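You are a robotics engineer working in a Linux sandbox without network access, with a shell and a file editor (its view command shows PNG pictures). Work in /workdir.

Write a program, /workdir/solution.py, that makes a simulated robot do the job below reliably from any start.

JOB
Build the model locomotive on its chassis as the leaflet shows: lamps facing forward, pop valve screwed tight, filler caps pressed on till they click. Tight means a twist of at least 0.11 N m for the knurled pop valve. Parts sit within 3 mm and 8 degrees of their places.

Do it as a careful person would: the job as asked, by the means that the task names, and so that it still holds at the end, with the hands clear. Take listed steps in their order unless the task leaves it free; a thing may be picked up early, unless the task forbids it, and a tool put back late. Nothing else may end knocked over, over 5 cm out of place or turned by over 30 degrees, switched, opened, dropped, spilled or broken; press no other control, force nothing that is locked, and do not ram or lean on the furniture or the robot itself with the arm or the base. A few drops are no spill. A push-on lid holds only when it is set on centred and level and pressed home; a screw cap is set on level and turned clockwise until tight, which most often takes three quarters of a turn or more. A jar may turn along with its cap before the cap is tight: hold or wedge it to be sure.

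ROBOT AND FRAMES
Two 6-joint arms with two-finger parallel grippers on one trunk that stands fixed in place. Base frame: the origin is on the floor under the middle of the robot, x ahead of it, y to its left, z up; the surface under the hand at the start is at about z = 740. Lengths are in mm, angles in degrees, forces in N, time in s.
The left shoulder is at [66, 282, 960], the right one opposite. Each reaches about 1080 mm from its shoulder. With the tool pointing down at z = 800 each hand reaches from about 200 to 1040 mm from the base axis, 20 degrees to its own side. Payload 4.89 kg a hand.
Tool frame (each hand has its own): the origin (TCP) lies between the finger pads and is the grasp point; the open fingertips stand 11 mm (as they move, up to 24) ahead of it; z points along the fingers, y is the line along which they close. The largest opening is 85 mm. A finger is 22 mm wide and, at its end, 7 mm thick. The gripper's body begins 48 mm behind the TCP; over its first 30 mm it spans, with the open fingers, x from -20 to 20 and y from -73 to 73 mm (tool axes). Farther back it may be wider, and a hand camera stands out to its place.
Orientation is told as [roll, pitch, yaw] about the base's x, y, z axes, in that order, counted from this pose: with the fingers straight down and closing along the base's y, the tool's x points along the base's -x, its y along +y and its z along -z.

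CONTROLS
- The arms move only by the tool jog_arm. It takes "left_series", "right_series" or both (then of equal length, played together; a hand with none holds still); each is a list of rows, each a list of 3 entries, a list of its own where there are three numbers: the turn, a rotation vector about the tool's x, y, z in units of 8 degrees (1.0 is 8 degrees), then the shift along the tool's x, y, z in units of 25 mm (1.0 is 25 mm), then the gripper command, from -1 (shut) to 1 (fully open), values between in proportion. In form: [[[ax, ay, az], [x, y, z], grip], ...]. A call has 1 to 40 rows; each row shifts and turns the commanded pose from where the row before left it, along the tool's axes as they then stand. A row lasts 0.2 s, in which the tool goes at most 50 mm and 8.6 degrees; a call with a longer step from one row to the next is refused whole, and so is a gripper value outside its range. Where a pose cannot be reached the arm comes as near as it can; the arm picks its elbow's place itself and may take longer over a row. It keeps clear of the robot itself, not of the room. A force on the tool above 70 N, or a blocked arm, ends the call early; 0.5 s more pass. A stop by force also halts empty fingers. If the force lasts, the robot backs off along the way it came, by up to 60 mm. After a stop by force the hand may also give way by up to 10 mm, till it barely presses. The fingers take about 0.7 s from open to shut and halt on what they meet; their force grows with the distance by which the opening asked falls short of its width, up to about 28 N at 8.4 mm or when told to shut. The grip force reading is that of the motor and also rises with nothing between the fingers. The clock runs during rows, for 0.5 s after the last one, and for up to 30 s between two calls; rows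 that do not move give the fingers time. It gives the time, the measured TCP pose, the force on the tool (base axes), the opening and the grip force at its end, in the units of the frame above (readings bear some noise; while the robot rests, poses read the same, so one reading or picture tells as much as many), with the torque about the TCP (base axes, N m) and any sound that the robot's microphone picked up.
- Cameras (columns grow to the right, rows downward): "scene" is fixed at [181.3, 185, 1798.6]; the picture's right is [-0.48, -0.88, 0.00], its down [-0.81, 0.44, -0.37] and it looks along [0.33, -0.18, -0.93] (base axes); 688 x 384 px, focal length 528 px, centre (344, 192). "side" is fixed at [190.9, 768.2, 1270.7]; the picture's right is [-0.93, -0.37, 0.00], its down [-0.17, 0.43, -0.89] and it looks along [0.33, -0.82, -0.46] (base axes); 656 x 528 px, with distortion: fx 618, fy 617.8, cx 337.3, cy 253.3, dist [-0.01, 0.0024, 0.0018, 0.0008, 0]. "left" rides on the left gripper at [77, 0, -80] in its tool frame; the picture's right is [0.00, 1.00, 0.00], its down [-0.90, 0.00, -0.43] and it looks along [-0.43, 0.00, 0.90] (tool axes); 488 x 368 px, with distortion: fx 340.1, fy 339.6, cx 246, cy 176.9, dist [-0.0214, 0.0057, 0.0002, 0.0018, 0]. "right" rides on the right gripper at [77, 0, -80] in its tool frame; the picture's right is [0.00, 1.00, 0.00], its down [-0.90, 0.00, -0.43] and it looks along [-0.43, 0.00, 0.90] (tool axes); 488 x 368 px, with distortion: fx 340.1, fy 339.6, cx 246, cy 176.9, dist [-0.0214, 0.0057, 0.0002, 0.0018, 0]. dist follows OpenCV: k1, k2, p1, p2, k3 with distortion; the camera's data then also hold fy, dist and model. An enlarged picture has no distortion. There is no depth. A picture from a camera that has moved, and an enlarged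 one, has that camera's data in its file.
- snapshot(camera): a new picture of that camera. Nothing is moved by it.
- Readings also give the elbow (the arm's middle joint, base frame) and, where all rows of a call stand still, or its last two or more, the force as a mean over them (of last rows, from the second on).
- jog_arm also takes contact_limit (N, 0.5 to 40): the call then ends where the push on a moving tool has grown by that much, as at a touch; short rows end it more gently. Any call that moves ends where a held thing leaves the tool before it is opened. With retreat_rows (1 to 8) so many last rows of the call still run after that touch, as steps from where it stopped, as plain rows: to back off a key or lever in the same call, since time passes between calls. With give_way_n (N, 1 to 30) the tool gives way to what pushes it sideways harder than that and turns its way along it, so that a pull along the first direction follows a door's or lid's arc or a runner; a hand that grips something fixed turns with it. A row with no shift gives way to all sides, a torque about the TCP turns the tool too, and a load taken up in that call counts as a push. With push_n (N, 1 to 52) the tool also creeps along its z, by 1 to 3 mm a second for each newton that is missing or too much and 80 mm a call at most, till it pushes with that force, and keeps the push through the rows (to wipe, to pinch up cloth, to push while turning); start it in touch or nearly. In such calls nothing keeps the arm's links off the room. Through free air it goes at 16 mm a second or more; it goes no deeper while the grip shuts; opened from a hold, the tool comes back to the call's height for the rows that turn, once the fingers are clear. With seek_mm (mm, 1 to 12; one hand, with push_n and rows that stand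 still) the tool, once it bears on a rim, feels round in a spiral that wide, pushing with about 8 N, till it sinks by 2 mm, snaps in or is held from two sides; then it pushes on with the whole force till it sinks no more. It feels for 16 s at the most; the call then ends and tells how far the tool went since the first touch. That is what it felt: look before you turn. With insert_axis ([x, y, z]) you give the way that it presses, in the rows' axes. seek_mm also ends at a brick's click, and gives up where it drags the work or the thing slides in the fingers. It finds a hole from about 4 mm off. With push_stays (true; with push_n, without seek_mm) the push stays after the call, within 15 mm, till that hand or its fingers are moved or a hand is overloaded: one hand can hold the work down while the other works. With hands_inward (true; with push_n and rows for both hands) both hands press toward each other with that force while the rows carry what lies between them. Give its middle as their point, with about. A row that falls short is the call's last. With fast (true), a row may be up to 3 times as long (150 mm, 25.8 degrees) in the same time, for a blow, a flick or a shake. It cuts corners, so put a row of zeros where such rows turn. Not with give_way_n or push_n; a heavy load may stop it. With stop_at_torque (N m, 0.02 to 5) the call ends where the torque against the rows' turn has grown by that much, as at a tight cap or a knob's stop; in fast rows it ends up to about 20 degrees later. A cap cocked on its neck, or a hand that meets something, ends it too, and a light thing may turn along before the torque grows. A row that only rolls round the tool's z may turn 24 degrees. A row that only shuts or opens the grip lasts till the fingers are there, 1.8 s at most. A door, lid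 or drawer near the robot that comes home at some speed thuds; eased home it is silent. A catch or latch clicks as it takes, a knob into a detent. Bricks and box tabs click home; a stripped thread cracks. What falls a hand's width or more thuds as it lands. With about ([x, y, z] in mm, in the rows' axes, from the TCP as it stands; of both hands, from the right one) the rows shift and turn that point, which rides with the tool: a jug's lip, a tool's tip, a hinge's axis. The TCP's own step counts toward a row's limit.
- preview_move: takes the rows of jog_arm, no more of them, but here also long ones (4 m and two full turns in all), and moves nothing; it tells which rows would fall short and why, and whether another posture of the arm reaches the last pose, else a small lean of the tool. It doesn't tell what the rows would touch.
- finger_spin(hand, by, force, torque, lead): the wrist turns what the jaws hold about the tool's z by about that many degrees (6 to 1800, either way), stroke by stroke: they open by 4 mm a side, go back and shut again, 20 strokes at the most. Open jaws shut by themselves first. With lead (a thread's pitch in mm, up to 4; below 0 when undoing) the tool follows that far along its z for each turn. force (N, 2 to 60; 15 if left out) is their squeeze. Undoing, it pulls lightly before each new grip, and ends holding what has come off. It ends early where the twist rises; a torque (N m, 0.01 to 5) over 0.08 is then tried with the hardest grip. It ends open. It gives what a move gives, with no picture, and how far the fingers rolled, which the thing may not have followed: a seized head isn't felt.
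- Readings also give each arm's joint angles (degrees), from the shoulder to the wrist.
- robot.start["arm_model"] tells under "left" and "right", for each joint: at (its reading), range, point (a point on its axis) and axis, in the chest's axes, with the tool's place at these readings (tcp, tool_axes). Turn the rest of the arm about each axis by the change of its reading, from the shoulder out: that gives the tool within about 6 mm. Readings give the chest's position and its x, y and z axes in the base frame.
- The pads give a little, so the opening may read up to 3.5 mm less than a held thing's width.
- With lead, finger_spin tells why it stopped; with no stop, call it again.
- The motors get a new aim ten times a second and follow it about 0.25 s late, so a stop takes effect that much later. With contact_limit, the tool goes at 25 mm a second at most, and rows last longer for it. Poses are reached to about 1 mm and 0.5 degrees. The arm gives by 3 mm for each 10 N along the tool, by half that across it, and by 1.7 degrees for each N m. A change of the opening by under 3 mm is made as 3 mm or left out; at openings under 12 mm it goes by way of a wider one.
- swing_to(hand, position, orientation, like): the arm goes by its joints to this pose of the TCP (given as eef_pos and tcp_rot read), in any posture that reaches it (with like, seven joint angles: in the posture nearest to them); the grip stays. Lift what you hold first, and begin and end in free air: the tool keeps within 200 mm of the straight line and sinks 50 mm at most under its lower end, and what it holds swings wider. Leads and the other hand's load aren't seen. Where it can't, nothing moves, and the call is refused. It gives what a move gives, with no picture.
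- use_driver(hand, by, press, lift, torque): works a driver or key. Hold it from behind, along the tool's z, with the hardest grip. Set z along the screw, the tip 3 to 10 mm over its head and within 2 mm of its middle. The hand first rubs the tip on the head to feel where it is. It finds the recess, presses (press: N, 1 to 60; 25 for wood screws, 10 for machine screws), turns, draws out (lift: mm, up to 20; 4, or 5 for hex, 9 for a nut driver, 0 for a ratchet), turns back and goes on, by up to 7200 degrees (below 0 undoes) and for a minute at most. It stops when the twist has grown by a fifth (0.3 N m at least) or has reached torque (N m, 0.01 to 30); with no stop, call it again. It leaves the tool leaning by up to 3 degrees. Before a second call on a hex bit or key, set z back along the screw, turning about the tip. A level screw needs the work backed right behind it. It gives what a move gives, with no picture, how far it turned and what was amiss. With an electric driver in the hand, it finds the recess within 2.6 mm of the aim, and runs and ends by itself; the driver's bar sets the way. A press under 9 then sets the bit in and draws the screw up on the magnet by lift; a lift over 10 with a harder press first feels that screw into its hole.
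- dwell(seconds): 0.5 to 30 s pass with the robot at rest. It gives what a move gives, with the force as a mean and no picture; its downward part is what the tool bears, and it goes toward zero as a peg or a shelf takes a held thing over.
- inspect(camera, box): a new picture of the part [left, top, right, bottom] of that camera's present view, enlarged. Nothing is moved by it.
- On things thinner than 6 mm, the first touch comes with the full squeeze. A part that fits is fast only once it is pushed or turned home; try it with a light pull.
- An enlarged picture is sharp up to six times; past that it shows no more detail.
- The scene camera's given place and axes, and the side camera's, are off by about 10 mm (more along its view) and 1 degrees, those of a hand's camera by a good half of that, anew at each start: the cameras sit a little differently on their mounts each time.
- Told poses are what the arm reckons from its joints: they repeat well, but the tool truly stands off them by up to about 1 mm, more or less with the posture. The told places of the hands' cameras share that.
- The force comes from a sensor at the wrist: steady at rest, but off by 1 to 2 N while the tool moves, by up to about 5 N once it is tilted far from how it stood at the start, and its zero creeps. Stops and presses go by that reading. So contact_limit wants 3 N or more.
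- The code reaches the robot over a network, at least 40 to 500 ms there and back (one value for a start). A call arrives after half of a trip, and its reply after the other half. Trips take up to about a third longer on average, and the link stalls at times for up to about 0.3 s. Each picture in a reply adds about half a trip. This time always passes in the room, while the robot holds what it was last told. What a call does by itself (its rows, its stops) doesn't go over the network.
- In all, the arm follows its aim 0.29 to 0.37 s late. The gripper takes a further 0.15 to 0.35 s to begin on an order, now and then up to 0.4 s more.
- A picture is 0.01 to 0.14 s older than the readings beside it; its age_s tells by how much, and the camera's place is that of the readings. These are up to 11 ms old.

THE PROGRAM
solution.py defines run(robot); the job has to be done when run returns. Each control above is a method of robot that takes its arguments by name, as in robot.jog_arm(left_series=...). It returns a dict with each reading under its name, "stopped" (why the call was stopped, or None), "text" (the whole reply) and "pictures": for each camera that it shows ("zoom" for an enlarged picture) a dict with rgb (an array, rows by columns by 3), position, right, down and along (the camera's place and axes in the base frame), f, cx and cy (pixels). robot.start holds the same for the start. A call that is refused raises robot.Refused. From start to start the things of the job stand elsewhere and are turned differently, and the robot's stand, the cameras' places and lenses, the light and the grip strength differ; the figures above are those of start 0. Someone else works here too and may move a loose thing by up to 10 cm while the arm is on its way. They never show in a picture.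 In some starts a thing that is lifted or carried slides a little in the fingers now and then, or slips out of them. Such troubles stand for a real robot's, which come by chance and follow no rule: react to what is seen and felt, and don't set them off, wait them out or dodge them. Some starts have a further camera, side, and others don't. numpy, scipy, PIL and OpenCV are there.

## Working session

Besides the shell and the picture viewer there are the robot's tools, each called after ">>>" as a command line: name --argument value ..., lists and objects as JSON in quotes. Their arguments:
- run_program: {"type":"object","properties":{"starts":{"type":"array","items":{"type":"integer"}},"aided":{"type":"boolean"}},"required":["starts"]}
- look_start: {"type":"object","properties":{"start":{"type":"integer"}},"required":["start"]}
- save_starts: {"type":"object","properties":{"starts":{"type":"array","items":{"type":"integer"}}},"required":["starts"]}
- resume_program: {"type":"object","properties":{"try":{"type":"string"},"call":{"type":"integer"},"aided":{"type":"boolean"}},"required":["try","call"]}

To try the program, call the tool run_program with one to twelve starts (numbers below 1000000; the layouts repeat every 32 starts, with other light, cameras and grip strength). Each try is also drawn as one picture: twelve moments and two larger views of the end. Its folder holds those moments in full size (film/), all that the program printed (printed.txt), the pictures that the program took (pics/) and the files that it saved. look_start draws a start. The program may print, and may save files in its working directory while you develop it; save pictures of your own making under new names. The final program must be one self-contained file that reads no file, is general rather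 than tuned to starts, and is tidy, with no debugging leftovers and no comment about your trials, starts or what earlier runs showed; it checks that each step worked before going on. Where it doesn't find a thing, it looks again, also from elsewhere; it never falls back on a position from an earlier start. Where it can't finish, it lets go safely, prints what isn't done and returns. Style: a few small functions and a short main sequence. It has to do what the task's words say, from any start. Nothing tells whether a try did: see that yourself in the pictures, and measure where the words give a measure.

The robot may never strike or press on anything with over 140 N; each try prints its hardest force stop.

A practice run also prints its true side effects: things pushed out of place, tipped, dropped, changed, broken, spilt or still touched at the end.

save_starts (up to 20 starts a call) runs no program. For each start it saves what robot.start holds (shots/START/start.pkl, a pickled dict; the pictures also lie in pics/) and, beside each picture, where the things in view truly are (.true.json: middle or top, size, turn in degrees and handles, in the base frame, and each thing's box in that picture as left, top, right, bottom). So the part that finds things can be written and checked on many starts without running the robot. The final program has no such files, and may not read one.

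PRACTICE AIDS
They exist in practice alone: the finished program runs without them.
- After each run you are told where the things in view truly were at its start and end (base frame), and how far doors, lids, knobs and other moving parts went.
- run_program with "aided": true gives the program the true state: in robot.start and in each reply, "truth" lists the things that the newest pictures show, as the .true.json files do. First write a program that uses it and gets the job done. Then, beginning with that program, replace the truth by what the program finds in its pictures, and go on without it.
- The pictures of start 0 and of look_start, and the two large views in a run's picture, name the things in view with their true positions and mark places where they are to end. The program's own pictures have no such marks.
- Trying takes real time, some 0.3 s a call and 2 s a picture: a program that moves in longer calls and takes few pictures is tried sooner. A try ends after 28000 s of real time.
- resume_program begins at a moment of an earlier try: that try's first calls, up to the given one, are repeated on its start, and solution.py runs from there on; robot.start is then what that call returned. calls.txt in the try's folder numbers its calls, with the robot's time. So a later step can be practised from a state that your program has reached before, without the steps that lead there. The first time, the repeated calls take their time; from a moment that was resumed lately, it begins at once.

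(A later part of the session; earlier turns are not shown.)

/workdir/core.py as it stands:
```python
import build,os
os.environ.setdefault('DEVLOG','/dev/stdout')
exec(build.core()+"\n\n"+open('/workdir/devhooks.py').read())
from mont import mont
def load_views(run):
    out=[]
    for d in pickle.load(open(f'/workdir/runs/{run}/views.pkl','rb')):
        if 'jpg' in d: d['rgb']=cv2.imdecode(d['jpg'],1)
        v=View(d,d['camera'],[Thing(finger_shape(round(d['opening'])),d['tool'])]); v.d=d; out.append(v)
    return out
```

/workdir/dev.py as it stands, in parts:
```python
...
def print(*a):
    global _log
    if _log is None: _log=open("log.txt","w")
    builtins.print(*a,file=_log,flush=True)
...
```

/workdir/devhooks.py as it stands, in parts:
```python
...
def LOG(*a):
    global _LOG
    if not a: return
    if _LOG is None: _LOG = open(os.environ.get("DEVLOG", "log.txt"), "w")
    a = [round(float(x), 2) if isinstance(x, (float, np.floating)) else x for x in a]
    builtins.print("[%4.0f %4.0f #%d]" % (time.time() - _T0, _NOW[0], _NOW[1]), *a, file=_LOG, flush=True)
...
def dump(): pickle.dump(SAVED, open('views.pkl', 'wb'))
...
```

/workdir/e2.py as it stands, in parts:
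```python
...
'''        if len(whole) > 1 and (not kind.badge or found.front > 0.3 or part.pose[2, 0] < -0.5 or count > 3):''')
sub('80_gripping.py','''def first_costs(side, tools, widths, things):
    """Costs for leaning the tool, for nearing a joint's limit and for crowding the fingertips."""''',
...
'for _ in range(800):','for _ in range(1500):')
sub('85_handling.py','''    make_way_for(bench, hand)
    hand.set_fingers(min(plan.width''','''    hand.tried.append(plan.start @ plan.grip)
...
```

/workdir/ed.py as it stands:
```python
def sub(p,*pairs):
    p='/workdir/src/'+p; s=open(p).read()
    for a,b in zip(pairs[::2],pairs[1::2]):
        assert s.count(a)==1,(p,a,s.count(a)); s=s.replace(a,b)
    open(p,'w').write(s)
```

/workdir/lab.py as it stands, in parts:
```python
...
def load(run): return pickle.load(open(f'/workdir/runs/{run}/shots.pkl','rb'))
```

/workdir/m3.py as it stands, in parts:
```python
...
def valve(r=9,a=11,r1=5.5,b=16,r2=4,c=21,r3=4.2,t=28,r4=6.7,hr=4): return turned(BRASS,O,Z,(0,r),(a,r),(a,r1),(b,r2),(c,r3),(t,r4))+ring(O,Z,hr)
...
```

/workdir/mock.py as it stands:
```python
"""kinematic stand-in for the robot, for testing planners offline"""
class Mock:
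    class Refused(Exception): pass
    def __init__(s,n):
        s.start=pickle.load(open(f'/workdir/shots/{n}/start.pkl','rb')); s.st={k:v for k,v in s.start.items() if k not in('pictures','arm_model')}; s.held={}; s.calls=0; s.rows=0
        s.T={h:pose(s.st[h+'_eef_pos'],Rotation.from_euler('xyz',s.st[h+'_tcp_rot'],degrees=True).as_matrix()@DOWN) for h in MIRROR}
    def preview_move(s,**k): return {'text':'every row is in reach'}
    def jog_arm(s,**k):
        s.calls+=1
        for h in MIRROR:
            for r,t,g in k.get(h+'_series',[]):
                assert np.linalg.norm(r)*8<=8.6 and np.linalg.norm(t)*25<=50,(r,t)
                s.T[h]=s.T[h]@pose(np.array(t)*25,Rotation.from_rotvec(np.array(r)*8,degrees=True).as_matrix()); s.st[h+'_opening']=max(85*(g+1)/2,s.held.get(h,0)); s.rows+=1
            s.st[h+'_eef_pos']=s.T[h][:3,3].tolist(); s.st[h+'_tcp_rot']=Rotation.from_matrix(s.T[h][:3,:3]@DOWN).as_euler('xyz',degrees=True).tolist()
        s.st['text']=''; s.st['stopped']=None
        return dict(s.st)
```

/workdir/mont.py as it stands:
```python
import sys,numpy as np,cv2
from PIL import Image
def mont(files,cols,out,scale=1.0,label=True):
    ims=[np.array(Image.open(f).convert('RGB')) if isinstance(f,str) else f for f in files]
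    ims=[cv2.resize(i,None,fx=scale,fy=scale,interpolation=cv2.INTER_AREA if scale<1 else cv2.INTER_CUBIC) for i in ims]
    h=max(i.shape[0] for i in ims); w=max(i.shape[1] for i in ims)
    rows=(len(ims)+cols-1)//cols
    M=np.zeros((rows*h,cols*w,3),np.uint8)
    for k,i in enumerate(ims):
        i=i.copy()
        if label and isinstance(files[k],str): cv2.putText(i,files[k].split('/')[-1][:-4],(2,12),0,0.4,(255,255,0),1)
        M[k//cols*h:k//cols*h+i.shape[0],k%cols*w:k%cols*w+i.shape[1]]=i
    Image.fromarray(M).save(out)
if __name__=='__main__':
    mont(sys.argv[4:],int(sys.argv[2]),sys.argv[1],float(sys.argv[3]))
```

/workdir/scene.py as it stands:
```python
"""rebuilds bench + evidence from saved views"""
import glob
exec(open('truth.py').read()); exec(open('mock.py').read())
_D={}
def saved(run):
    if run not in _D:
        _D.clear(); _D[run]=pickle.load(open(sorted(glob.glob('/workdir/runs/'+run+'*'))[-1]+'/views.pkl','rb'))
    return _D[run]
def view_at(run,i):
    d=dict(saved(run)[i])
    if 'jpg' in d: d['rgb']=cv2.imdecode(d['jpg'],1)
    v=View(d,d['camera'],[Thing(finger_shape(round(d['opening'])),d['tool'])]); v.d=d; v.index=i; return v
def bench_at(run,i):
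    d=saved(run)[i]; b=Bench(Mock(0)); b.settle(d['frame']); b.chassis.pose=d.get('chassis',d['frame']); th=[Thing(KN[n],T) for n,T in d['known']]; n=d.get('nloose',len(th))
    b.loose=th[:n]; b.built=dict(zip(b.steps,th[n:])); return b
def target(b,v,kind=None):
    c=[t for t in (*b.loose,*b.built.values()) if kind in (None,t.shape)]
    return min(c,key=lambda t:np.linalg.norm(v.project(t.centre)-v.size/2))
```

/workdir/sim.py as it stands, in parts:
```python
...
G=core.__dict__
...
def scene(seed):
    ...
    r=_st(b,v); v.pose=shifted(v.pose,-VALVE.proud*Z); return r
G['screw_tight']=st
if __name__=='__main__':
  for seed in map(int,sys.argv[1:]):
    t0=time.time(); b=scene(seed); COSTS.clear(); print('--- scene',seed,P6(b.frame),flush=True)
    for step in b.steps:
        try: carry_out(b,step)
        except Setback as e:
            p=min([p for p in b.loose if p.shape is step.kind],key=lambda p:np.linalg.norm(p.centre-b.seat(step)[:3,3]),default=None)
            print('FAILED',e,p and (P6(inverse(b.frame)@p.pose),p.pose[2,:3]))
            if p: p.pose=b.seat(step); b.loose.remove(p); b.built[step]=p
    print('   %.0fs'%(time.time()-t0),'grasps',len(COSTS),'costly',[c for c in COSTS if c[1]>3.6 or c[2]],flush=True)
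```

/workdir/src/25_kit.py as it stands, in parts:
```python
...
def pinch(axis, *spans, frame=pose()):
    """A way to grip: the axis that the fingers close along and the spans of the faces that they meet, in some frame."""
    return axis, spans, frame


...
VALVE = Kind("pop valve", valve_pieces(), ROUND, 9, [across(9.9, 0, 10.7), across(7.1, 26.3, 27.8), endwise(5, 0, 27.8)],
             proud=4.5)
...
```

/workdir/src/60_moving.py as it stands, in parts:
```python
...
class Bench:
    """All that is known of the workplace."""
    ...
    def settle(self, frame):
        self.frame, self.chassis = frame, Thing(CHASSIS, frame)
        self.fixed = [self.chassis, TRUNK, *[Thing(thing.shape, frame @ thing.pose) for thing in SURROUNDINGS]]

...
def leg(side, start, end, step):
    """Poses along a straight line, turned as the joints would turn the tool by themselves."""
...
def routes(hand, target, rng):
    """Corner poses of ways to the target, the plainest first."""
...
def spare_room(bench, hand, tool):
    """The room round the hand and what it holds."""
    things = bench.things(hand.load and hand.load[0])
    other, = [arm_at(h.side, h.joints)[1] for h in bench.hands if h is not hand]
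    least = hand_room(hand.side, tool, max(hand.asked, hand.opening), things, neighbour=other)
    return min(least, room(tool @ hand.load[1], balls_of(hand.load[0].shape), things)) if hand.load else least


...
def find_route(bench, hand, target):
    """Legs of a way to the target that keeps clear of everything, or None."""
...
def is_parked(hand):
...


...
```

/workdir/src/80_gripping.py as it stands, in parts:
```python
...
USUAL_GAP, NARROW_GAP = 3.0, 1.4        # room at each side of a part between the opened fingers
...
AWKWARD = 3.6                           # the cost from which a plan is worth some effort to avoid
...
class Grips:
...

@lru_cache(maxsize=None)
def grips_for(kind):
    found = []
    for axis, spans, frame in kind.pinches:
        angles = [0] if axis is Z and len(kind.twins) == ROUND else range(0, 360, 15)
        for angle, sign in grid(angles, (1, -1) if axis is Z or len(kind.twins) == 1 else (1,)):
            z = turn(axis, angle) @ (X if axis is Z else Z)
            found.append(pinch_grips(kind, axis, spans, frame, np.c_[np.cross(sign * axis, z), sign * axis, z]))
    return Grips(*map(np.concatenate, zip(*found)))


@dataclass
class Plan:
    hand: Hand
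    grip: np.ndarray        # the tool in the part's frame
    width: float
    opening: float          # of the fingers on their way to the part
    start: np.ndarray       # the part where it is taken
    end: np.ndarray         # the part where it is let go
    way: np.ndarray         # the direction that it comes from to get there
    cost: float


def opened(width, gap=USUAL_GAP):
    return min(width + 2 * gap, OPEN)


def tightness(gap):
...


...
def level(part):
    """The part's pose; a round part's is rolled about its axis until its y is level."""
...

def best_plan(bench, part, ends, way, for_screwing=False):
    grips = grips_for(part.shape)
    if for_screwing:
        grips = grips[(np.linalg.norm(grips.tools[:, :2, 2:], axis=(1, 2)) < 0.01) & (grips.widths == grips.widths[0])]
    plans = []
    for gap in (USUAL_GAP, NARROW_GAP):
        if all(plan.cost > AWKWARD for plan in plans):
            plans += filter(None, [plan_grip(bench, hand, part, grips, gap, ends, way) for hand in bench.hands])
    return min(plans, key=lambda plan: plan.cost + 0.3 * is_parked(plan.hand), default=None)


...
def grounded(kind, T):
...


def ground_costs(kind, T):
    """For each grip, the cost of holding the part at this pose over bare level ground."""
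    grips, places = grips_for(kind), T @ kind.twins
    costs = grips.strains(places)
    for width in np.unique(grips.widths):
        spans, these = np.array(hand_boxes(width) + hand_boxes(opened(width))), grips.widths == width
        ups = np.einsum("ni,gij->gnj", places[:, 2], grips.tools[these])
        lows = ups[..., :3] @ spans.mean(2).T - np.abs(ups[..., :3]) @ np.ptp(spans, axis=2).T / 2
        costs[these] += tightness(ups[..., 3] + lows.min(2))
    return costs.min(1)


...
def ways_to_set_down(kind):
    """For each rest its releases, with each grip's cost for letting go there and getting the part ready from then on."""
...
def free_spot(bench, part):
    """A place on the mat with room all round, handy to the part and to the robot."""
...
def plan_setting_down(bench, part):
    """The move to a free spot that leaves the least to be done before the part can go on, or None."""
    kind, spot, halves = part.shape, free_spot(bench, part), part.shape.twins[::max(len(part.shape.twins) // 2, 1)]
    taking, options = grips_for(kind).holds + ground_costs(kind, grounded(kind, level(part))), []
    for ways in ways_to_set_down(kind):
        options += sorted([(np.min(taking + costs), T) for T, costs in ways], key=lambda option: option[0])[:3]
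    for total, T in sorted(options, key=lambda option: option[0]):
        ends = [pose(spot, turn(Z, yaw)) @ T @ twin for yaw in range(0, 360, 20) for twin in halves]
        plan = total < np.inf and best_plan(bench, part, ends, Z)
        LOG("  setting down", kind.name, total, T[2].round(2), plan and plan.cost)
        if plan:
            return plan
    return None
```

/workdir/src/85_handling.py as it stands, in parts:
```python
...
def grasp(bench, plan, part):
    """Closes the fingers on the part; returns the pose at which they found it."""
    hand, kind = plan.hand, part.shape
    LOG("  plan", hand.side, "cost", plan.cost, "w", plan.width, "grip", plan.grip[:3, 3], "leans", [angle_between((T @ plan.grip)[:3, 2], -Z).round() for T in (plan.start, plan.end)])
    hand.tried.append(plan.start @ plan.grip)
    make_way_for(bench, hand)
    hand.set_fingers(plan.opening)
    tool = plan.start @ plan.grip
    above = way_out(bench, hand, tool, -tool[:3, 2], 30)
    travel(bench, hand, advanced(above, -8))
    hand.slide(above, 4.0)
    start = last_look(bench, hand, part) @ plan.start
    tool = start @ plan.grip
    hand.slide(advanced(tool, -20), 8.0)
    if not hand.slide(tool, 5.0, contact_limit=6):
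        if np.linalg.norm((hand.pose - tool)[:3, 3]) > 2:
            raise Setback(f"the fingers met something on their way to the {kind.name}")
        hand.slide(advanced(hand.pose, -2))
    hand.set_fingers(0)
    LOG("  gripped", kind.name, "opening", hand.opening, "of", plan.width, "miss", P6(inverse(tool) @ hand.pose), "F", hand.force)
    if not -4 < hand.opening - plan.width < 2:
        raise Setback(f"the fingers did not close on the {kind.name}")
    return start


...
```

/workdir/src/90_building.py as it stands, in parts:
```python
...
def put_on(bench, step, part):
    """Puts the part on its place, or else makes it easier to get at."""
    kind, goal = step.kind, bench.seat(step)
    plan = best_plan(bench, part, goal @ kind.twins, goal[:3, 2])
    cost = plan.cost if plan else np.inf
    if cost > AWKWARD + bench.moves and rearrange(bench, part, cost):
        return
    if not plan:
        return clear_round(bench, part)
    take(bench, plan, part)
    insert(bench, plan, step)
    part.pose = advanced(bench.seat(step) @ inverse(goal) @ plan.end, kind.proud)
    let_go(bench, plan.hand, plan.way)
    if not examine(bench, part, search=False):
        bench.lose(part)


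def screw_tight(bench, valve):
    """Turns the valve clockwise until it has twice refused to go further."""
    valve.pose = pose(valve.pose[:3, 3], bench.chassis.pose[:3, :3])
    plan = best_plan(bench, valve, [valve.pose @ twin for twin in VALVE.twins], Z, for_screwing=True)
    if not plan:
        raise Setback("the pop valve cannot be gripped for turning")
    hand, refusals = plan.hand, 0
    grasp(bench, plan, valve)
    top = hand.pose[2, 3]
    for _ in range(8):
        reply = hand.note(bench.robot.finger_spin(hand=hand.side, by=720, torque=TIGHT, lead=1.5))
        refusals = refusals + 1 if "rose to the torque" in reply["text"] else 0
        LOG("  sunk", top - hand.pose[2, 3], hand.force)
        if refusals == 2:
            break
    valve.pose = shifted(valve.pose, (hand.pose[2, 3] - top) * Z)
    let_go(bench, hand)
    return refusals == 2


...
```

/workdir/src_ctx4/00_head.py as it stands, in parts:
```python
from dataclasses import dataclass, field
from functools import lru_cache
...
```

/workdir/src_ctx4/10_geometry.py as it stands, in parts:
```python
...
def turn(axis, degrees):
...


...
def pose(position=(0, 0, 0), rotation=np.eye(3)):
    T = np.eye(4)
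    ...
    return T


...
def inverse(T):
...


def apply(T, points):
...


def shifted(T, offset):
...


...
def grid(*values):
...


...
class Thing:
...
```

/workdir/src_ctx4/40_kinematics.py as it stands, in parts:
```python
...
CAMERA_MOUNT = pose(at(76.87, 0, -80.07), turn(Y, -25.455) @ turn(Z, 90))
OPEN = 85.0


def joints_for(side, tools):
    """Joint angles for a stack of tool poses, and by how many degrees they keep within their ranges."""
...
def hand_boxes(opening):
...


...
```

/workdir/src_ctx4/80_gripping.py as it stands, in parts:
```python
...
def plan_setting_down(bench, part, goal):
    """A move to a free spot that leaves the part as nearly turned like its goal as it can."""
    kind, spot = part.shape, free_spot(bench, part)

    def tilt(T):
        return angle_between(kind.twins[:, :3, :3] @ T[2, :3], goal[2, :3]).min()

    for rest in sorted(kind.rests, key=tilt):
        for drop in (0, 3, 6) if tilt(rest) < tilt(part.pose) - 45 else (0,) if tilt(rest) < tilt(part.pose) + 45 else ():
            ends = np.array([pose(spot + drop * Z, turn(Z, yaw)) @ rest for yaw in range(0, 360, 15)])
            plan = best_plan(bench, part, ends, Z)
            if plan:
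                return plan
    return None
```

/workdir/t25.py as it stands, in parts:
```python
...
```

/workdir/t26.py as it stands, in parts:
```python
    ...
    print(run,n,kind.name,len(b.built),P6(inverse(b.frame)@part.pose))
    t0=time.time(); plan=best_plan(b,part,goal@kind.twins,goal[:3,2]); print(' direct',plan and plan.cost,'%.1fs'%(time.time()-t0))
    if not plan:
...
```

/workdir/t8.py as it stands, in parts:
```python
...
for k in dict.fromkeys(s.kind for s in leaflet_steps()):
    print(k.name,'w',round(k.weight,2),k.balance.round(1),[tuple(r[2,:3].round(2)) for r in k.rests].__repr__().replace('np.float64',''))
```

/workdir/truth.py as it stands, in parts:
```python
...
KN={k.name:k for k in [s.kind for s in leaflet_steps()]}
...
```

```bash
cd /workdir; grep -n "=====\|plan\|setting\|SETBACK" /tmp/sim1.log | sed 's/np.float64//g' | cut -c1-170 | awk 'NR>75' | head -90; echo; grep -n "=====\|plan\|setting\|SETBACK" /tmp/sim0.log | sed 's/np.float64//g' | cut -c1-170 | tail -30
```

```text
172:[  75    0 #652] ===== lamp
173:[  76    0 #657]   plan left cost 1.97 w 17.9 grip [ 1.05 -5.37 31.04] leans [(15.0), (15.0)]
178:[  77    0 #679] ===== side tank
179:[  78    0 #685]   plan left cost 1.44 w 23.6 grip [-6.15  0.   37.83] leans [(15.0), (15.0)]
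184:[  78    0 #706] ===== side tank
185:[  79    0 #710]   plan left cost 1.11 w 23.6 grip [-4.85  0.   33.  ] leans [(15.0), (15.0)]
190:[  80    0 #731] ===== filler cap
191:[  82    0 #737]   setting down filler cap 8.59 [ 1.    0.    0.   10.93] 4.12
192:[  82    0 #737]   plan right cost 4.12 w 16.0 grip [-15.65   0.   -10.4 ] leans [(11.0), (45.0)]
195:[  82    0 #752] ===== filler cap
196:[  83    0 #758]   setting down filler cap 8.59 [ 1.    0.    0.   10.93] 2.76
197:[  83    0 #758]   plan right cost 2.76 w 16.0 grip [19.9   0.   -3.14] leans [(34.0), (15.0)]
200:[  84    0 #773] ===== filler cap
201:[  85    0 #778]   setting down filler cap 4.83 [-0.34  0.    0.94  2.71] None
202:[  85    0 #778]   setting down filler cap 4.83 [0.34 0.   0.94 2.71] None
203:[  85    0 #778]   setting down filler cap 5.56 [0. 0. 1. 6.] None
204:[  85    0 #778]   setting down filler cap 7.12 [1.   0.   0.   7.93] 2.68
205:[  85    0 #778]   plan right cost 2.68 w 16.0 grip [-20.67   0.    -0.29] leans [(15.0), (15.0)]
208:[  86    0 #793] ===== filler cap
209:[  87    0 #798]   setting down filler cap 4.83 [-0.34  0.    0.94  2.71] None
210:[  87    0 #798]   setting down filler cap 4.83 [0.34 0.   0.94 2.71] None
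211:[  87    0 #798]   setting down filler cap 5.56 [0. 0. 1. 6.] None
212:[  87    0 #798]   setting down filler cap 7.12 [1.   0.   0.   7.93] 3.15
213:[  87    0 #798]   plan right cost 3.15 w 16.0 grip [-20.67   0.    -0.29] leans [(15.0), (15.0)]
216:[  88    0 #813] ===== filler cap
217:[  89    0 #818]   setting down filler cap 4.83 [-0.34  0.    0.94  2.71] None
218:[  89    0 #818]   setting down filler cap 4.83 [0.34 0.   0.94 2.71] None
219:[  89    0 #818]   setting down filler cap 5.56 [0. 0. 1. 6.] None
220:[  89    0 #818]   setting down filler cap 7.12 [1.   0.   0.   7.93] 3.25
221:[  89    0 #818]   plan right cost 3.25 w 16.0 grip [20.67  0.   -0.29] leans [(15.0), (15.0)]
224:[  90    0 #834] ===== filler cap
225:[  91    0 #839]   setting down filler cap 4.83 [-0.34  0.    0.94  2.71] None
226:[  91    0 #839]   setting down filler cap 4.83 [0.34 0.   0.94 2.71] None
227:[  91    0 #839]   setting down filler cap 5.56 [0. 0. 1. 6.] None
228:[  92    0 #839]   setting down filler cap 7.12 [1.   0.   0.   7.93] 2.84
229:[  92    0 #839]   plan right cost 2.84 w 16.0 grip [20.67  0.   -0.29] leans [(15.0), (15.0)]
232:[  92    0 #854] ===== filler cap
233:[  93    0 #859]   setting down filler cap 4.83 [-0.34  0.    0.94  2.71] None
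234:[  93    0 #859]   setting down filler cap 4.83 [0.34 0.   0.94 2.71] None
235:[  93    0 #859]   setting down filler cap 5.56 [0. 0. 1. 6.] None
236:[  94    0 #859]   setting down filler cap 7.12 [1.   0.   0.   7.93] 4.24
237:[  94    0 #859]   plan right cost 4.24 w 16.0 grip [20.67  0.   -0.29] leans [(15.0), (15.0)]
240:[  94    0 #874] ===== filler cap
241:[  95    0 #879]   setting down filler cap 4.83 [-0.34  0.    0.94  2.71] None
242:[  95    0 #879]   setting down filler cap 4.83 [0.34 0.   0.94 2.71] None
243:[  95    0 #879]   setting down filler cap 5.56 [0. 0. 1. 6.] None
244:[  96    0 #879]   setting down filler cap 7.12 [1.   0.   0.   7.93] 4.26
245:[  96    0 #879]   plan right cost 4.26 w 16.0 grip [-20.67   0.    -0.29] leans [(15.0), (15.0)]
248:[  97    0 #894] ===== filler cap
249:[  97    0 #899]   setting down filler cap 4.83 [-0.34  0.    0.94  2.71] None
250:[  98    0 #899]   setting down filler cap 4.83 [0.34 0.   0.94 2.71] None
251:[  98    0 #899]   setting down filler cap 5.56 [0. 0. 1. 6.] None
252:[  98    0 #899]   setting down filler cap 7.12 [1.   0.   0.   7.93] 3.77
253:[  98    0 #899]   plan right cost 3.77 w 16.0 grip [-20.67   0.    -0.29] leans [(15.0), (15.0)]
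256:[  99    0 #914] ===== filler cap
257:[  99    0 #919]   setting down filler cap 4.83 [-0.34  0.    0.94  2.71] None
258:[ 100    0 #919]   setting down filler cap 4.83 [0.34 0.   0.94 2.71] None
259:[ 100    0 #919]   setting down filler cap 5.56 [0. 0. 1. 6.] None
260:[ 100    0 #919]   setting down filler cap 7.12 [1.   0.   0.   7.93] 5.17
261:[ 100    0 #919]   plan right cost 5.17 w 16.0 grip [-20.67   0.    -0.29] leans [(15.0), (15.0)]
264:[ 101    0 #934] ===== filler cap
265:[ 101    0 #939]   setting down filler cap 4.83 [-0.34  0.    0.94  2.71] None
266:[ 102    0 #939]   setting down filler cap 4.83 [0.34 0.   0.94 2.71] None
267:[ 102    0 #939]   setting down filler cap 5.56 [0. 0. 1. 6.] None
268:[ 102    0 #939]   setting down filler cap 7.12 [1.   0.   0.   7.93] 5.27
269:[ 102    0 #939]   plan right cost 5.27 w 16.0 grip [21.43  0.    2.57] leans [(15.0), (15.0)]
272:[ 103    0 #954] ===== filler cap
273:[ 103    0 #959]   setting down filler cap 4.83 [-0.34  0.    0.94  2.71] None
274:[ 104    0 #959]   setting down filler cap 4.83 [0.34 0.   0.94 2.71] None
275:[ 104    0 #959]   setting down filler cap 5.56 [0. 0. 1. 6.] None
276:[ 104    0 #959]   setting down filler cap 7.12 [1.   0.   0.   7.93] 6.24
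277:[ 104    0 #959]   plan right cost 6.24 w 16.0 grip [20.67  0.   -0.29] leans [(15.0), (15.0)]
280:[ 106    0 #975] ===== filler cap
281:[ 106    0 #980]   setting down filler cap 4.83 [-0.34  0.    0.94  2.71] None
282:[ 107    0 #980]   setting down filler cap 4.83 [0.34 0.   0.94 2.71] None
283:[ 107    0 #980]   setting down filler cap 5.56 [0. 0. 1. 6.] None
284:[ 107    0 #980]   setting down filler cap 7.12 [1.   0.   0.   7.93] 5.26
285:[ 107    0 #980]   plan right cost 5.26 w 16.0 grip [21.11  0.   -0.4 ] leans [(30.0), (30.0)]
288:[ 108    0 #995] ===== filler cap
289:[ 109    0 #1000]   setting down filler cap 4.83 [-0.34  0.    0.94  2.71] None
290:[ 109    0 #1000]   setting down filler cap 4.83 [0.34 0.   0.94 2.71] None
291:[ 110    0 #1000]   setting down filler cap 5.56 [0. 0. 1. 6.] None
292:[ 110    0 #1000]   setting down filler cap 7.12 [1.   0.   0.   7.93] 4.03
293:[ 110    0 #1000]   plan right cost 4.03 w 16.0 grip [20.99  0.   -3.6 ] leans [(30.0), (30.0)]
296:[ 110    0 #1015] ===== filler cap
297:[ 113    0 #1021]   setting down filler cap 4.83 [-0.34  0.    0.94  2.71] 4.06
298:[ 113    0 #1021]   plan left cost 4.06 w 16.0 grip [20.1   0.   14.25] leans [(0.0), (70.0)]
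301:[ 114    0 #1037] ===== filler cap
302:[ 116    0 #1042]   plan left cost 2.19 w 16.0 grip [-0.    0.   28.85] leans [(0.0), (0.0)]
310:[ 117    0 #1075] ===== boiler

982:[ 525    0 #1871] SETBACK the lamp cannot be gripped where it lies 
983:[ 525    0 #1871] ===== lamp
984:[ 528    0 #1875]   setting down lamp 0.83 [0. 0. 1. 0.] None
985:[ 529    0 #1875]   setting down lamp 1.43 [0. 0. 1. 3.] None
986:[ 531    0 #1875]   setting down lamp 1.84 [0.34 0.   0.94 2.7 ] None
987:[ 532    0 #1875]   setting down lamp 5.99 [-1.   0.   0.  10.1] None
988:[ 532    0 #1875]   setting down lamp 6.15 [-0.94  0.    0.34  7.46] None
989:[ 533    0 #1875]   setting down lamp 6.49 [0.94 0.   0.34 7.42] None
990:[ 534    0 #1875]   setting down lamp 6.5 [1.  0.  0.  7.9] None
991:[ 534    0 #1875]   setting down lamp 6.57 [-1.   0.   0.  13.1] None
992:[ 535    0 #1875]   setting down lamp 6.82 [ 1.   0.   0.  10.9] None
993:[ 535    0 #1875]   setting down lamp 7.53 [0.   0.94 0.34 7.42] None
994:[ 536    0 #1875]   setting down lamp 7.53 [ 0.   -0.94  0.34  7.42] None
995:[ 537    0 #1875]   setting down lamp 7.95 [ 0.   1.   0.  10.9] None
996:[ 537    0 #1875]   setting down lamp 7.95 [ 0.  -1.   0.  10.9] None
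997:[ 538    0 #1875]   setting down lamp 7.98 [0.  1.  0.  7.9] None
998:[ 538    0 #1875]   setting down lamp 7.98 [ 0.  -1.   0.   7.9] None
999:[ 539    0 #1875]   setting down lamp 9.99 [-0.8  -0.6   0.   14.07] None
1000:[ 539    0 #1875]   setting down lamp 10.04 [-0.8  -0.6   0.   17.07] None
1001:[ 540    0 #1875]   setting down lamp 10.18 [-0.79  0.62 -0.   14.09] None
1002:[ 541    0 #1875]   setting down lamp 10.22 [-0.79  0.62 -0.   17.09] None
1003:[ 541    0 #1875]   setting down lamp 10.34 [-0.63 -0.73  0.27 10.72] None
1004:[ 542    0 #1875]   setting down lamp 10.66 [-0.61  0.75  0.27 10.71] None
1005:[ 542    0 #1875]   setting down lamp inf [ 0.  0. -1. 24.] False
1006:[ 542    0 #1875]   setting down lamp inf [ 0.  0. -1. 27.] False
1007:[ 542    0 #1875]   setting down lamp inf [ 0.  0. -1. 30.] False
1008:[ 542    0 #1875] SETBACK the lamp cannot be gripped where it lies 
1009:[ 542    0 #1875] ===== lamp
1010:[ 546    0 #1879]   setting down lamp 0.83 [0. 0. 1. 0.] None
1011:[ 548    0 #1879]   setting down lamp 1.43 [0. 0. 1. 3.] None
```

```bash
cd /workdir; tail -22 /tmp/sim1.log | sed 's/np.float64//g' | cut -c1-200
```

```text
[ 123    0 #1113] SETBACK no free way for the hand 
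[ 124    0 #1120] ===== smokebox
[ 124    0 #1125]   plan left cost 1.41 w 54.0 grip [ 0.    0.   31.03] leans [(0.0), (0.0)]
[ 124    0 #1132]   gripped smokebox opening 54.0 of 54.0 miss [ 0.  0.  0. -0. -0.  0.] F [0. 0. 0.]
[ 124    0 #1134]   weight smokebox 2.49  [0. 0. 0.]
[ 130    0 #1134] SETBACK no free way for the hand 
[ 131    0 #1141] ===== smokebox
[ 131    0 #1146]   plan right cost 1.34 w 54.0 grip [ 0.    0.   31.03] leans [(0.0), (0.0)]
[ 132    0 #1155]   gripped smokebox opening 54.0 of 54.0 miss [ 0.  0.  0. -0.  0. -0.] F [0. 0. 0.]
[ 132    0 #1157]   weight smokebox 2.49  [0. 0. 0.]
[ 132    0 #1162]     touch [ 0.  0. -3. -0.  0. -0.] F [0. 0. 0.] op 54.0
[ 132    0 #1169]   in place? smokebox [-0.  0.  0.] 0.0
[ 132    0 #1169] ===== chimney
[ 135    0 #1173]   setting down chimney 2.91 [0. 0. 1. 0.] None
[ 136    0 #1173]   setting down chimney 3.48 [0. 0. 1. 3.] None
[ 137    0 #1173]   setting down chimney 4.08 [0. 0. 1. 6.] None
[ 137    0 #1173]   setting down chimney 4.76 [ 1.    0.   -0.01 12.  ] 1.1
[ 137    0 #1173]   plan right cost 1.1 w 46.0 grip [-14.72   0.    23.  ] leans [(1.0), (1.0)]
[ 137    0 #1180]   gripped chimney opening 46.0 of 46.0 miss [ 0. -0. -0.  0.  0.  0.] F [0. 0. 0.]
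[ 137    0 #1182]   weight chimney 0.31  [0. 0. 0.]
[ 149    0 #1182] SETBACK no free way for the hand 
[ 160    0 #1185] ===== chimney
```

```bash
cd /workdir; export OMP_NUM_THREADS=1 OPENBLAS_NUM_THREADS=1; python3 - <<'E'
from ed import sub
sub('40_kinematics.py',
'''@lru_cache(maxsize=None)
def hand_balls(opening):
    """Points on the hand's surface, each with the extra room that it wants round it."""
    found = []
    for k, spans in enumerate(hand_boxes(opening)):
        step, extra = (3.0, 0.0) if k in (0, 1, 4, 5) else (9.0, 3.0)
        points = grid(*[np.linspace(a, b, int((b - a) / step) + 2) for a, b in spans])
''','''@lru_cache(maxsize=None)
def hand_balls(opening):
    """Points on the hand's surface, each with the extra room that it wants round it."""
    found = []
    for spans, extra in zip(hand_boxes(opening), EXTRA_ROOM):
        points = grid(*[np.linspace(a, b, int((b - a) / (3 + 2 * extra)) + 2) for a, b in spans])
''',
'''OPEN = 85.0
''','''OPEN = 85.0
EXTRA_ROOM = np.array([0, 0, 3, 3] * 2 + [3] * 6)       # wanted round each of the hand's boxes
''')
sub('80_gripping.py',
'''        spans, these = np.array(hand_boxes(width) + hand_boxes(opened(width))), grips.widths == width
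''','''        spans, these = np.array(hand_boxes(width) + hand_boxes(opened(width))), grips.widths == width
''',
'''        costs[these] += tightness(ups[..., 3] + lows.min(2))
''','''        costs[these] += tightness(ups[..., 3] + (lows - np.tile(EXTRA_ROOM, 2)).min(2) - 0.2)
''',
'''@lru_cache(maxsize=None)
def grips_for(kind):
    found = []
    for axis, spans, frame in kind.pinches:
''','''def grips_from(kind, pinches):
    found = []
    for axis, spans, frame in pinches:
''',
'''    return Grips(*map(np.concatenate, zip(*found)))
''','''    return Grips(*map(np.concatenate, zip(*found)))


@lru_cache(maxsize=None)
def grips_for(kind):
    return grips_from(kind, kind.pinches)


def rough_grips(part):
    """Grips across the part's whole outline as it lies; it may turn between the fingers as they close."""
    kind, pinches = part.shape, []
    for yaw in range(0, 180, 15):
        frame = pose(kind.balance, level(part)[:3, :3].T @ turn(Z, yaw))
        ways = apply(inverse(frame), kind.hull)[:, 1]
        if np.ptp(ways) < OPEN - 2 * USUAL_GAP:
            pinches.append(pinch(Y, (-4, 4), (ways.min(), ways.max()), (-3, 3), frame=frame))
    return grips_from(kind, pinches)
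''',
'''    way: np.ndarray         # the direction that it comes from to get there
    cost: float
''','''    way: np.ndarray         # the direction that it comes from to get there
    cost: float
    slack: float = 4.0      # how much farther than planned the fingers may close
''',
'''def best_plan(bench, part, ends, way, for_screwing=False):
    grips = grips_for(part.shape)
    if for_screwing:
        grips = grips[(np.linalg.norm(grips.tools[:, :2, 2:], axis=(1, 2)) < 0.01) & (grips.widths == grips.widths[0])]
    plans = []
''','''def best_plan(bench, part, grips, ends, way=Z):
    plans = []
''',
'''    kind, spot, halves = part.shape, free_spot(bench, part), part.shape.twins[::max(len(part.shape.twins) // 2, 1)]
    taking, options = grips_for(kind).holds + ground_costs(kind, grounded(kind, level(part))), []
    for ways in ways_to_set_down(kind):
        options += sorted([(np.min(taking + costs), T) for T, costs in ways], key=lambda option: option[0])[:3]
    for total, T in sorted(options, key=lambda option: option[0]):
        ends = [pose(spot, turn(Z, yaw)) @ T @ twin for yaw in range(0, 360, 20) for twin in halves]
        plan = total < np.inf and best_plan(bench, part, ends, Z)
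        LOG("  setting down", kind.name, total, T[2].round(2), plan and plan.cost)
        if plan:
            return plan
    return None''','''    kind, spot = part.shape, free_spot(bench, part)
    places = [pose(spot, turn(Z, yaw)) for yaw in range(0, 360, 20)]
    as_it_lies = grounded(kind, pose(O, level(part)[:3, :3]) @ pose(-kind.centre))
    grips, halves = grips_for(kind), kind.twins[::max(len(kind.twins) // 2, 1)]
    taking, options = grips.holds + ground_costs(kind, as_it_lies), []
    for ways in ways_to_set_down(kind):
        options += sorted([(np.min(taking + costs), T) for T, costs in ways], key=lambda option: option[0])[:4]
    for total, T in sorted(options, key=lambda option: option[0]):
        plan = total < np.inf and best_plan(bench, part, grips, [place @ T @ half for place in places for half in halves])
        LOG("  setting down", kind.name, total, T[2].round(2), plan and plan.cost)
        if plan:
            return plan
    plan = best_plan(bench, part, rough_grips(part), [place @ as_it_lies for place in places])
    LOG("  rough", plan and plan.cost)
    return plan and replace(plan, slack=plan.width - 4, cost=plan.cost + AWKWARD)''')
sub('00_head.py','dataclass, field','dataclass, replace')
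sub('85_handling.py','if not -4 < hand.opening - plan.width < 2:','if not -plan.slack < hand.opening - plan.width < 2:')
sub('90_building.py','best_plan(bench, part, goal @ kind.twins, goal[:3, 2])','best_plan(bench, part, grips_for(kind), goal @ kind.twins, goal[:3, 2])',
'''    plan = best_plan(bench, valve, [valve.pose @ twin for twin in VALVE.twins], Z, for_screwing=True)
''','''    grips = grips_from(VALVE, VALVE.pinches[:1])
    plan = best_plan(bench, valve, grips[np.abs(grips.tools[:, :2, 2:]).max((1, 2)) < 0.01], valve.pose @ VALVE.twins)
''')
E
grep -n "field" src/*.py; sed -i 's/best_plan(b,part,goal/best_plan(b,part,grips_for(kind),goal/' t26.py
python3 - <<'E'
s=open('/workdir/sim.py').read()
s=s.replace("G['screw_tight']=st\n","""G['screw_tight']=st
def la(b,part): part.pose=shifted(grounded(part.shape,pose(O,part.shape.rests[0][:3,:3])),free_spot(b,part)); b.loose.append(part)
G['look_around']=la
_tr=travel; NF=[0]
def tr(b,hand,target):
    try: _tr(b,hand,target)
    except Setback:
        NF[0]+=1
        pickle.dump(dict(frame=b.frame,loose=[(p.shape.name,p.pose) for p in b.loose],built=[(p.shape.name,p.pose) for p in b.built.values()],side=hand.side,hands=[(h.pose,h.opening,h.asked) for h in b.hands],load=hand.load and (b.loose.index(hand.load[0]),hand.load[1]),target=target),open(f'/tmp/noway_{SEED}_{NF[0]}.pkl','wb')); raise
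G['travel']=tr
""").replace("t0=time.time(); b=scene(seed)","SEED=seed; t0=time.time(); b=scene(seed)")
open('/workdir/sim.py','w').write(s)
E
python3 t25.py | sed 's/np.float64//g' | grep -A5 "filler\|^pop\|cab front" | head -24; (DEVLOG=/tmp/sim0.log timeout 400 python3 sim.py 1 2 > o1.txt 2>&1 &  DEVLOG=/tmp/sim1.log timeout 400 python3 sim.py 11 12 > o2.txt 2>&1; wait); uniq -c o1.txt; uniq -c o2.txt; ls /tmp/noway*
```

```text
cab front 1516 0.2s
     [ 1.    0.   -0.05] total 7.8 -> rest [0. 1. 0.] via [0. 1. 0.] drop 0 w 9.0 hold 2.0 leans [(15.0), (75.0)]
     [0. 0. 1.] total 1.0 -> rest [0. 0. 1.] via [0. 0. 1.] drop 0 w 7.6 hold 1.0 leans [(0.0), (0.0)]
     [0. 1. 0.] total 2.6 -> rest [0. 0. 1.] via [0. 0. 1.] drop 0 w 7.6 hold 0.8 leans [(60.0), (30.0)]
cab roof 1784 0.2s
     [0. 0. 1.] total 0.8 -> rest [0. 0. 1.] via [0. 0. 1.] drop 0 w 29.6 hold 0.8 leans [(0.0), (0.0)]
--
pop valve 3466 0.8s
     [0. 0. 1.] total 1.7 -> rest [0. 0. 1.] via [0. 0. 1.] drop 0 w 19.8 hold 1.5 leans [(0.0), (0.0)]
     [1. 0. 0.] total 4.4 -> rest [0. 0. 1.] via [0.34 0.   0.94] drop 0 w 19.8 hold 2.0 leans [(15.0), (55.0)]
     [ 0.  0. -1.] total 8.1 -> rest [1. 0. 0.] via [ 0.77  0.   -0.64] drop 0 w 19.8 hold 1.1 leans [(30.0), (20.0)]
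buffer 3228 0.8s
     [0.97 0.   0.23] total 1.9 -> rest [0.97 0.   0.23] via [0.97 0.   0.23] drop -0 w 13.8 hold 1.8 leans [(2.0), (2.0)]
--
filler cap 2648 0.8s
     [0. 0. 1.] total 1.8 -> rest [0. 0. 1.] via [0. 0. 1.] drop 0 w 16.0 hold 1.5 leans [(0.0), (0.0)]
     [ 0.  0. -1.] total 11.0 -> rest [1. 0. 0.] via [1. 0. 0.] drop 6 w 16.0 hold 2.1 leans [(60.0), (30.0)]
     [1. 0. 0.] total 4.9 -> rest [0. 0. 1.] via [-0.34  0.    0.94] drop 0 w 16.0 hold 2.2 leans [(60.0), (10.0)]
     [ 0.66  0.   -0.75] total 8.8 -> rest [1. 0. 0.] via [1. 0. 0.] drop 3 w 16.0 hold 1.4 leans [(19.0), (30.0)]
      1 --- scene 1 [580. -30. 821.   0.   0. -90.]
      1 --- scene 11 [785.  35. 821.   0.   0. -45.]
      1 FAILED the filler cap could not be put on (array([203.73,  54.68, -64.07, -42.89, -82.39, -42.89]), array([1., 0., 0.]))
      3 Trying again: no free way for the hand.
      1 Could not set the part down neatly: no free way for the hand.
      1 FAILED the lamp could not be put on (array([-199.54, -149.  ,  -72.  ,   -0.  ,   -0.  , -115.  ]), array([0., 0., 1.]))
      1    265s grasps 52 costly [('filler cap', 4.1, 0), ('filler cap', 4.2, 0), ('filler cap', 4.3, 0), ('filler cap', 3.8, 0), ('filler cap', 5.2, 0), ('filler cap', 5.3, 0), ('filler cap', 6.2, 0), ('filler cap', 5.3, 0), ('filler cap', 4.0, 0), ('filler cap', 4.1, 0), ('smokebox door', 6.8, 0), ('lamp', 5.2, 0), ('lamp', 4.1, 0)]
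      1 --- scene 12 [580. -30. 821.   0.   0. -90.]
      1    104s grasps 28 costly [('filler cap', 6.6, 0), ('filler cap', 4.1, 0), ('filler cap', 4.1, 0), ('pop valve', 4.8, 0)]
/tmp/noway_11_1.pkl
/tmp/noway_11_2.pkl
/tmp/noway_11_3.pkl
/tmp/noway_11_4.pkl
```

```bash
cd /workdir; export OMP_NUM_THREADS=1 OPENBLAS_NUM_THREADS=1; grep -n "scene\|lamp" /tmp/sim1.log | sed 's/np.float64//g' | cut -c1-150 | grep -v "weight\|gripped\|====" | head -40; tail -5 /tmp/sim0.log | cut -c1-200
cat > t28.py <<'E'
import core,sys
from core import *
exec(open('scene.py').read())
for f in sys.argv[1:]:
    d=pickle.load(open(f,'rb')); b=Bench(Mock(0)); b.settle(d['frame']); b.loose=[Thing(KN[n],T) for n,T in d['loose']]; b.built=dict(zip(b.steps,[Thing(KN[n],T) for n,T in d['built']]))
    for h,(T,o,a) in zip(b.hands,d['hands']): h.pose,h.opening,h.asked=T,o,a
    hand,=[h for h in b.hands if h.side==d['side']]
    if d['load']: hand.load=(b.loose[d['load'][0]],d['load'][1])
    print(f,hand.side,hand.load and hand.load[0].shape.name)
    for T in (hand.pose,d['target']): print('  ',T[:3,3],T[:3,2],joints_for(hand.side,T),spare_room(b,hand,T))
    t0=time.time(); r=find_route(b,hand,d['target']); print('  route',r and len(r),time.time()-t0)
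E
python3 t28.py /tmp/noway*
```

```text
273:[ 194    0 #858]   setting down lamp 0.83 [0. 0. 1. 0.] None
274:[ 195    0 #858]   setting down lamp 1.43 [0. 0. 1. 3.] None
275:[ 196    0 #858]   setting down lamp 1.84 [0.34 0.   0.94 2.7 ] None
276:[ 197    0 #858]   setting down lamp 1.85 [-0.34  0.    0.94  2.7 ] None
277:[ 197    0 #858]   setting down lamp 5.99 [-1.   0.   0.  10.1] None
278:[ 198    0 #858]   setting down lamp 6.15 [-0.94  0.    0.34  7.46] None
279:[ 199    0 #858]   setting down lamp 6.53 [0.94 0.   0.34 7.42] None
280:[ 199    0 #858]   setting down lamp 6.56 [1.  0.  0.  7.9] None
281:[ 200    0 #858]   setting down lamp 6.57 [-1.   0.   0.  13.1] None
282:[ 200    0 #858]   setting down lamp 6.86 [ 1.   0.   0.  10.9] None
283:[ 201    0 #858]   setting down lamp 7.07 [-1.   0.   0.  16.1] None
284:[ 201    0 #858]   setting down lamp 7.44 [ 1.   0.   0.  13.9] None
285:[ 202    0 #858]   setting down lamp 7.59 [ 0.   -0.94  0.34  7.42] None
286:[ 202    0 #858]   setting down lamp 7.59 [0.   0.94 0.34 7.42] None
287:[ 202    0 #858]   setting down lamp 8.04 [ 0.   1.   0.  10.9] None
288:[ 203    0 #858]   setting down lamp 8.04 [ 0.  -1.   0.  10.9] None
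289:[ 203    0 #858]   setting down lamp 8.06 [0.  1.  0.  7.9] None
290:[ 204    0 #858]   setting down lamp 8.06 [ 0.  -1.   0.   7.9] None
291:[ 204    0 #858]   setting down lamp 8.44 [ 0.   1.   0.  13.9] None
292:[ 205    0 #858]   setting down lamp 8.44 [ 0.  -1.   0.  13.9] None
293:[ 206    0 #858]   setting down lamp 10.12 [-0.8  -0.6   0.   14.07] None
294:[ 207    0 #858]   setting down lamp 10.35 [-0.79  0.62 -0.   14.09] None
295:[ 208    0 #858]   setting down lamp 10.36 [-0.8  -0.6   0.   17.07] None
296:[ 208    0 #858]   setting down lamp 10.47 [-0.63 -0.73  0.27 10.72] None
297:[ 209    0 #858]   setting down lamp 10.55 [-0.79  0.62 -0.   17.09] None
298:[ 210    0 #858]   setting down lamp 10.82 [-0.61  0.75  0.27 10.71] None
299:[ 210    0 #858]   setting down lamp 11.05 [-0.8  -0.6   0.   11.07] None
300:[ 211    0 #858]   setting down lamp 11.39 [-0.79  0.62 -0.   11.09] None
301:[ 211    0 #858]   setting down lamp inf [ 0.  0. -1. 24.] False
302:[ 211    0 #858]   setting down lamp inf [ 0.  0. -1. 27.] False
303:[ 211    0 #858]   setting down lamp inf [ 0.  0. -1. 30.] False
309:[ 216    0 #882]   setting down lamp 4.76 [-0.34  0.    0.94  2.7 ] 4.07
314:[ 222    0 #905]   setting down lamp 0.83 [0. 0. 1. 0.] 0.89
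319:[ 226    0 #925]   setting down lamp 0.83 [0. 0. 1. 0.] 0.89
324:[ 229    0 #945]   setting down lamp 0.83 [0. 0. 1. 0.] 1.07
329:[ 233    0 #965]   setting down lamp 0.83 [0. 0. 1. 0.] 1.09
334:[ 236    0 #985]   setting down lamp 0.83 [0. 0. 1. 0.] 1.0
339:[ 239    0 #1005]   setting down lamp 0.83 [0. 0. 1. 0.] 0.96
344:[ 243    0 #1025]   setting down lamp 0.83 [0. 0. 1. 0.] 0.97
349:[ 246    0 #1046]   setting down lamp 0.83 [0. 0. 1. 0.] 1.17
[ 391    0 #588]   setting down lamp inf [-0.94  0.   -0.34 14.99] False
[ 391    0 #588]   setting down lamp inf [-0.8  -0.6   0.   11.07] False
[ 391    0 #588]   setting down lamp inf [-0.8  -0.6   0.   14.07] False
[ 391    0 #588]   setting down lamp inf [-0.8  -0.6   0.   17.07] False
[ 391    0 #588]   setting down lamp inf [-0.63 -0.73  0.27 10.72] False
/tmp/noway_11_1.pkl left smokebox
   [465.48 106.86 792.03] [ 0.  0. -1.] (array([ 22.52,  22.82, 121.32, 144.14,  90.  , 127.99]), np.float64(34.68308690484069)) 12.0
   [842.28 -22.28 874.63] [ 0.  0. -1.] (array([ 20.91,  68.94,  20.48,  89.43,  90.  , -24.09]), np.float64(6.483884976296231)) 1.3999999999999844
  route None 5.6815454959869385
/tmp/noway_11_2.pkl left smokebox
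   [551.55  56.22 792.03] [ 0.  0. -1.] (array([  23.85,   32.36,  104.27,  136.63,   90.  , -156.15]), np.float64(11.84578877210501)) 12.0
   [842.28 -22.28 874.63] [ 0.  0. -1.] (array([ 20.91,  68.94,  20.48,  89.43,  90.  , 155.91]), np.float64(6.483884976296231)) 1.4000000000001194
  route None 7.327597141265869
/tmp/noway_11_3.pkl right chimney
   [659.17   1.63 787.44] [ 0.01 -0.01 -1.  ] (array([ 24.83,  45.37,  80.44, 125.93,  90.69,  -9.46]), np.float64(62.63187527391996)) 9.749108293060218
   [551.56  56.13 793.44] [ 0.01  0.01 -1.  ] (array([ 32.76,  39.39,  91.04, 131.12,  89.91, -97.24]), np.float64(64.96328116955853)) 12.0
  route None 14.08714509010315
/tmp/noway_11_4.pkl right chimney
   [659.17   1.63 787.44] [ 0.01 -0.01 -1.  ] (array([ 24.83,  45.37,  80.44, 125.93,  90.69,  -9.46]), np.float64(62.63187527391996)) 9.749108293060218
   [551.53  56.21 793.44] [ 0.01 -0.   -1.  ] (array([ 32.94,  39.47,  90.86, 130.91,  90.38, -57.06]), np.float64(65.13918128230527)) 12.0
  route None 10.96344780921936
```

```bash
cd /workdir; export OMP_NUM_THREADS=1 OPENBLAS_NUM_THREADS=1; cat >> t28.py <<'E'
    if not r:
        import itertools
        for corners in itertools.islice(routes(hand,d['target'],b.rng),0,12):
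            pairs = [(a, c) for a, c in zip([hand.pose, *corners], corners) if c is d['target'] or not np.allclose(a, c)]
            tools = np.array([hand.pose] + [tool for a, c in pairs for tool in leg(hand.side, a, c, 12.0)])
            joints, margins = joints_for(hand.side, tools)
            print('    ',np.abs(np.diff(joints, axis=0)).max().round(),margins.min().round(),np.array([spare_room(b,hand,t) for t in tools]).round().astype(int))
        print([ (h.side,is_parked(h),h.pose[:3,3]) for h in b.hands])
E
python3 t28.py /tmp/noway_11_3.pkl
```

```text
/tmp/noway_11_3.pkl right chimney
   [659.17   1.63 787.44] [ 0.01 -0.01 -1.  ] (array([ 24.83,  45.37,  80.44, 125.93,  90.69,  -9.46]), np.float64(62.63187527391996)) 9.749108293060218
   [551.56  56.13 793.44] [ 0.01  0.01 -1.  ] (array([ 32.76,  39.39,  91.04, 131.12,  89.91, -97.24]), np.float64(64.96328116955853)) 12.0
  route None 13.380253553390503
     3.0 63.0 [10  9  7  6  5  4  3  3  3  3  3  3  4  6  7 10 11 12 12 12 12 12 12 12 12 12 12 12 12 12 12]
     3.0 63.0 [10  8  7  5  4  3  2  2  2  2  3  2  3  4  5  7 10 11 12 12 12 12 12 12 12 12 12 12 12 12 12 12 12]
     3.0 63.0 [10  8 10  9  9  9  8  8  8  8  7  6  6  7  8  8 10 10 11 12 12 12 12 12 12 12 12 12 12 12 12 12 12 12 12]
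     3.0 63.0 [10  7  9 12 12 12 12 12 12 12 12 12 12 12 12 12 12 12 12 12 12 12 12 12 12 12 12 12 12 12 12 12 12 12 12 12 12 12]
     3.0 63.0 [10  7 10 12 12 12 12 12 12 12 12 12 12 12 12 12 12 12 12 12 12 12 12 12 12 12 12 12 12 12 12 12 12 12 12 12 12 12 12 12 12 12 12]
     3.0 62.0 [10  8 12 12 12 12 12 12 12 12 12 12 12 12 12 12 12 12 12 12 12 12 12 12 12 12 12 12 12 12 12 12 12 12 12 12 12 12 12 12 12 12 12 12 12 12 12 12 12]
     3.0 58.0 [10  8 12 12 12 12 12 12 12 12 12 12 12 12 12 12 12 12 12 12 12 12 12 12 12 12 12 12 12 12 12 12 12 12 12 12 12 12 12 12 12 12 12 12 12 12 12 12 12 12 12 12 12 12 12 12 12]
     3.0 52.0 [10  8 12 12 12 12 12 12 12 12 12 12 12 12 12 12 12 12 12 12 12 12 12 12 12 12 12 12 12 12 12 12 12 12 12 12 12 12 12 12 12 12 12 12 12 12 12 12 12 12 12 12 12 12 12 12 12 12 12 12 12 12 12 12 12 12
 12 12 12]
     3.0 63.0 [10  7  9 12 12 12 12 12 12 12 12 12 12 12 12 12 12 12 12 12 12 12 12 12 12 12 12 12 12 12 12 12 12 12 12 12 12 12 12]
     3.0 63.0 [10  8 11 12 12 12 12 12 12 12 12 12 12 12 12 12 12 12 12 12 12 12 12 12 12 12 12 12 12 12 12 12 12 12 12 12 12 12 12 12 12 12 12 12 12]
     3.0 63.0 [10  8 11 12 12 12 12 12 12 12 12 12 12 12 12 12 12 12 12 12 12 12 12 12 12 12 12 12 12 12 12 12 12 12 12 12 12 12 12 12 12 12 12 12 12 12 12]
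     3.0 56.0 [10  8 12 12 12 12 12 12 12 12 12 12 12 12 12 12 12 12 12 12 12 12 12 12 12 12 12 12 12 12 12 12 12 12 12 12 12 12 12 12 12 12 12 12 12 12 12 12 12 12 12 12 12 12 12 12 12 12 12 12 12]
[('right', np.False_, array([659.17,   1.63, 787.44])), ('left', np.True_, array([ 150.,  850., 1100.]))]
```

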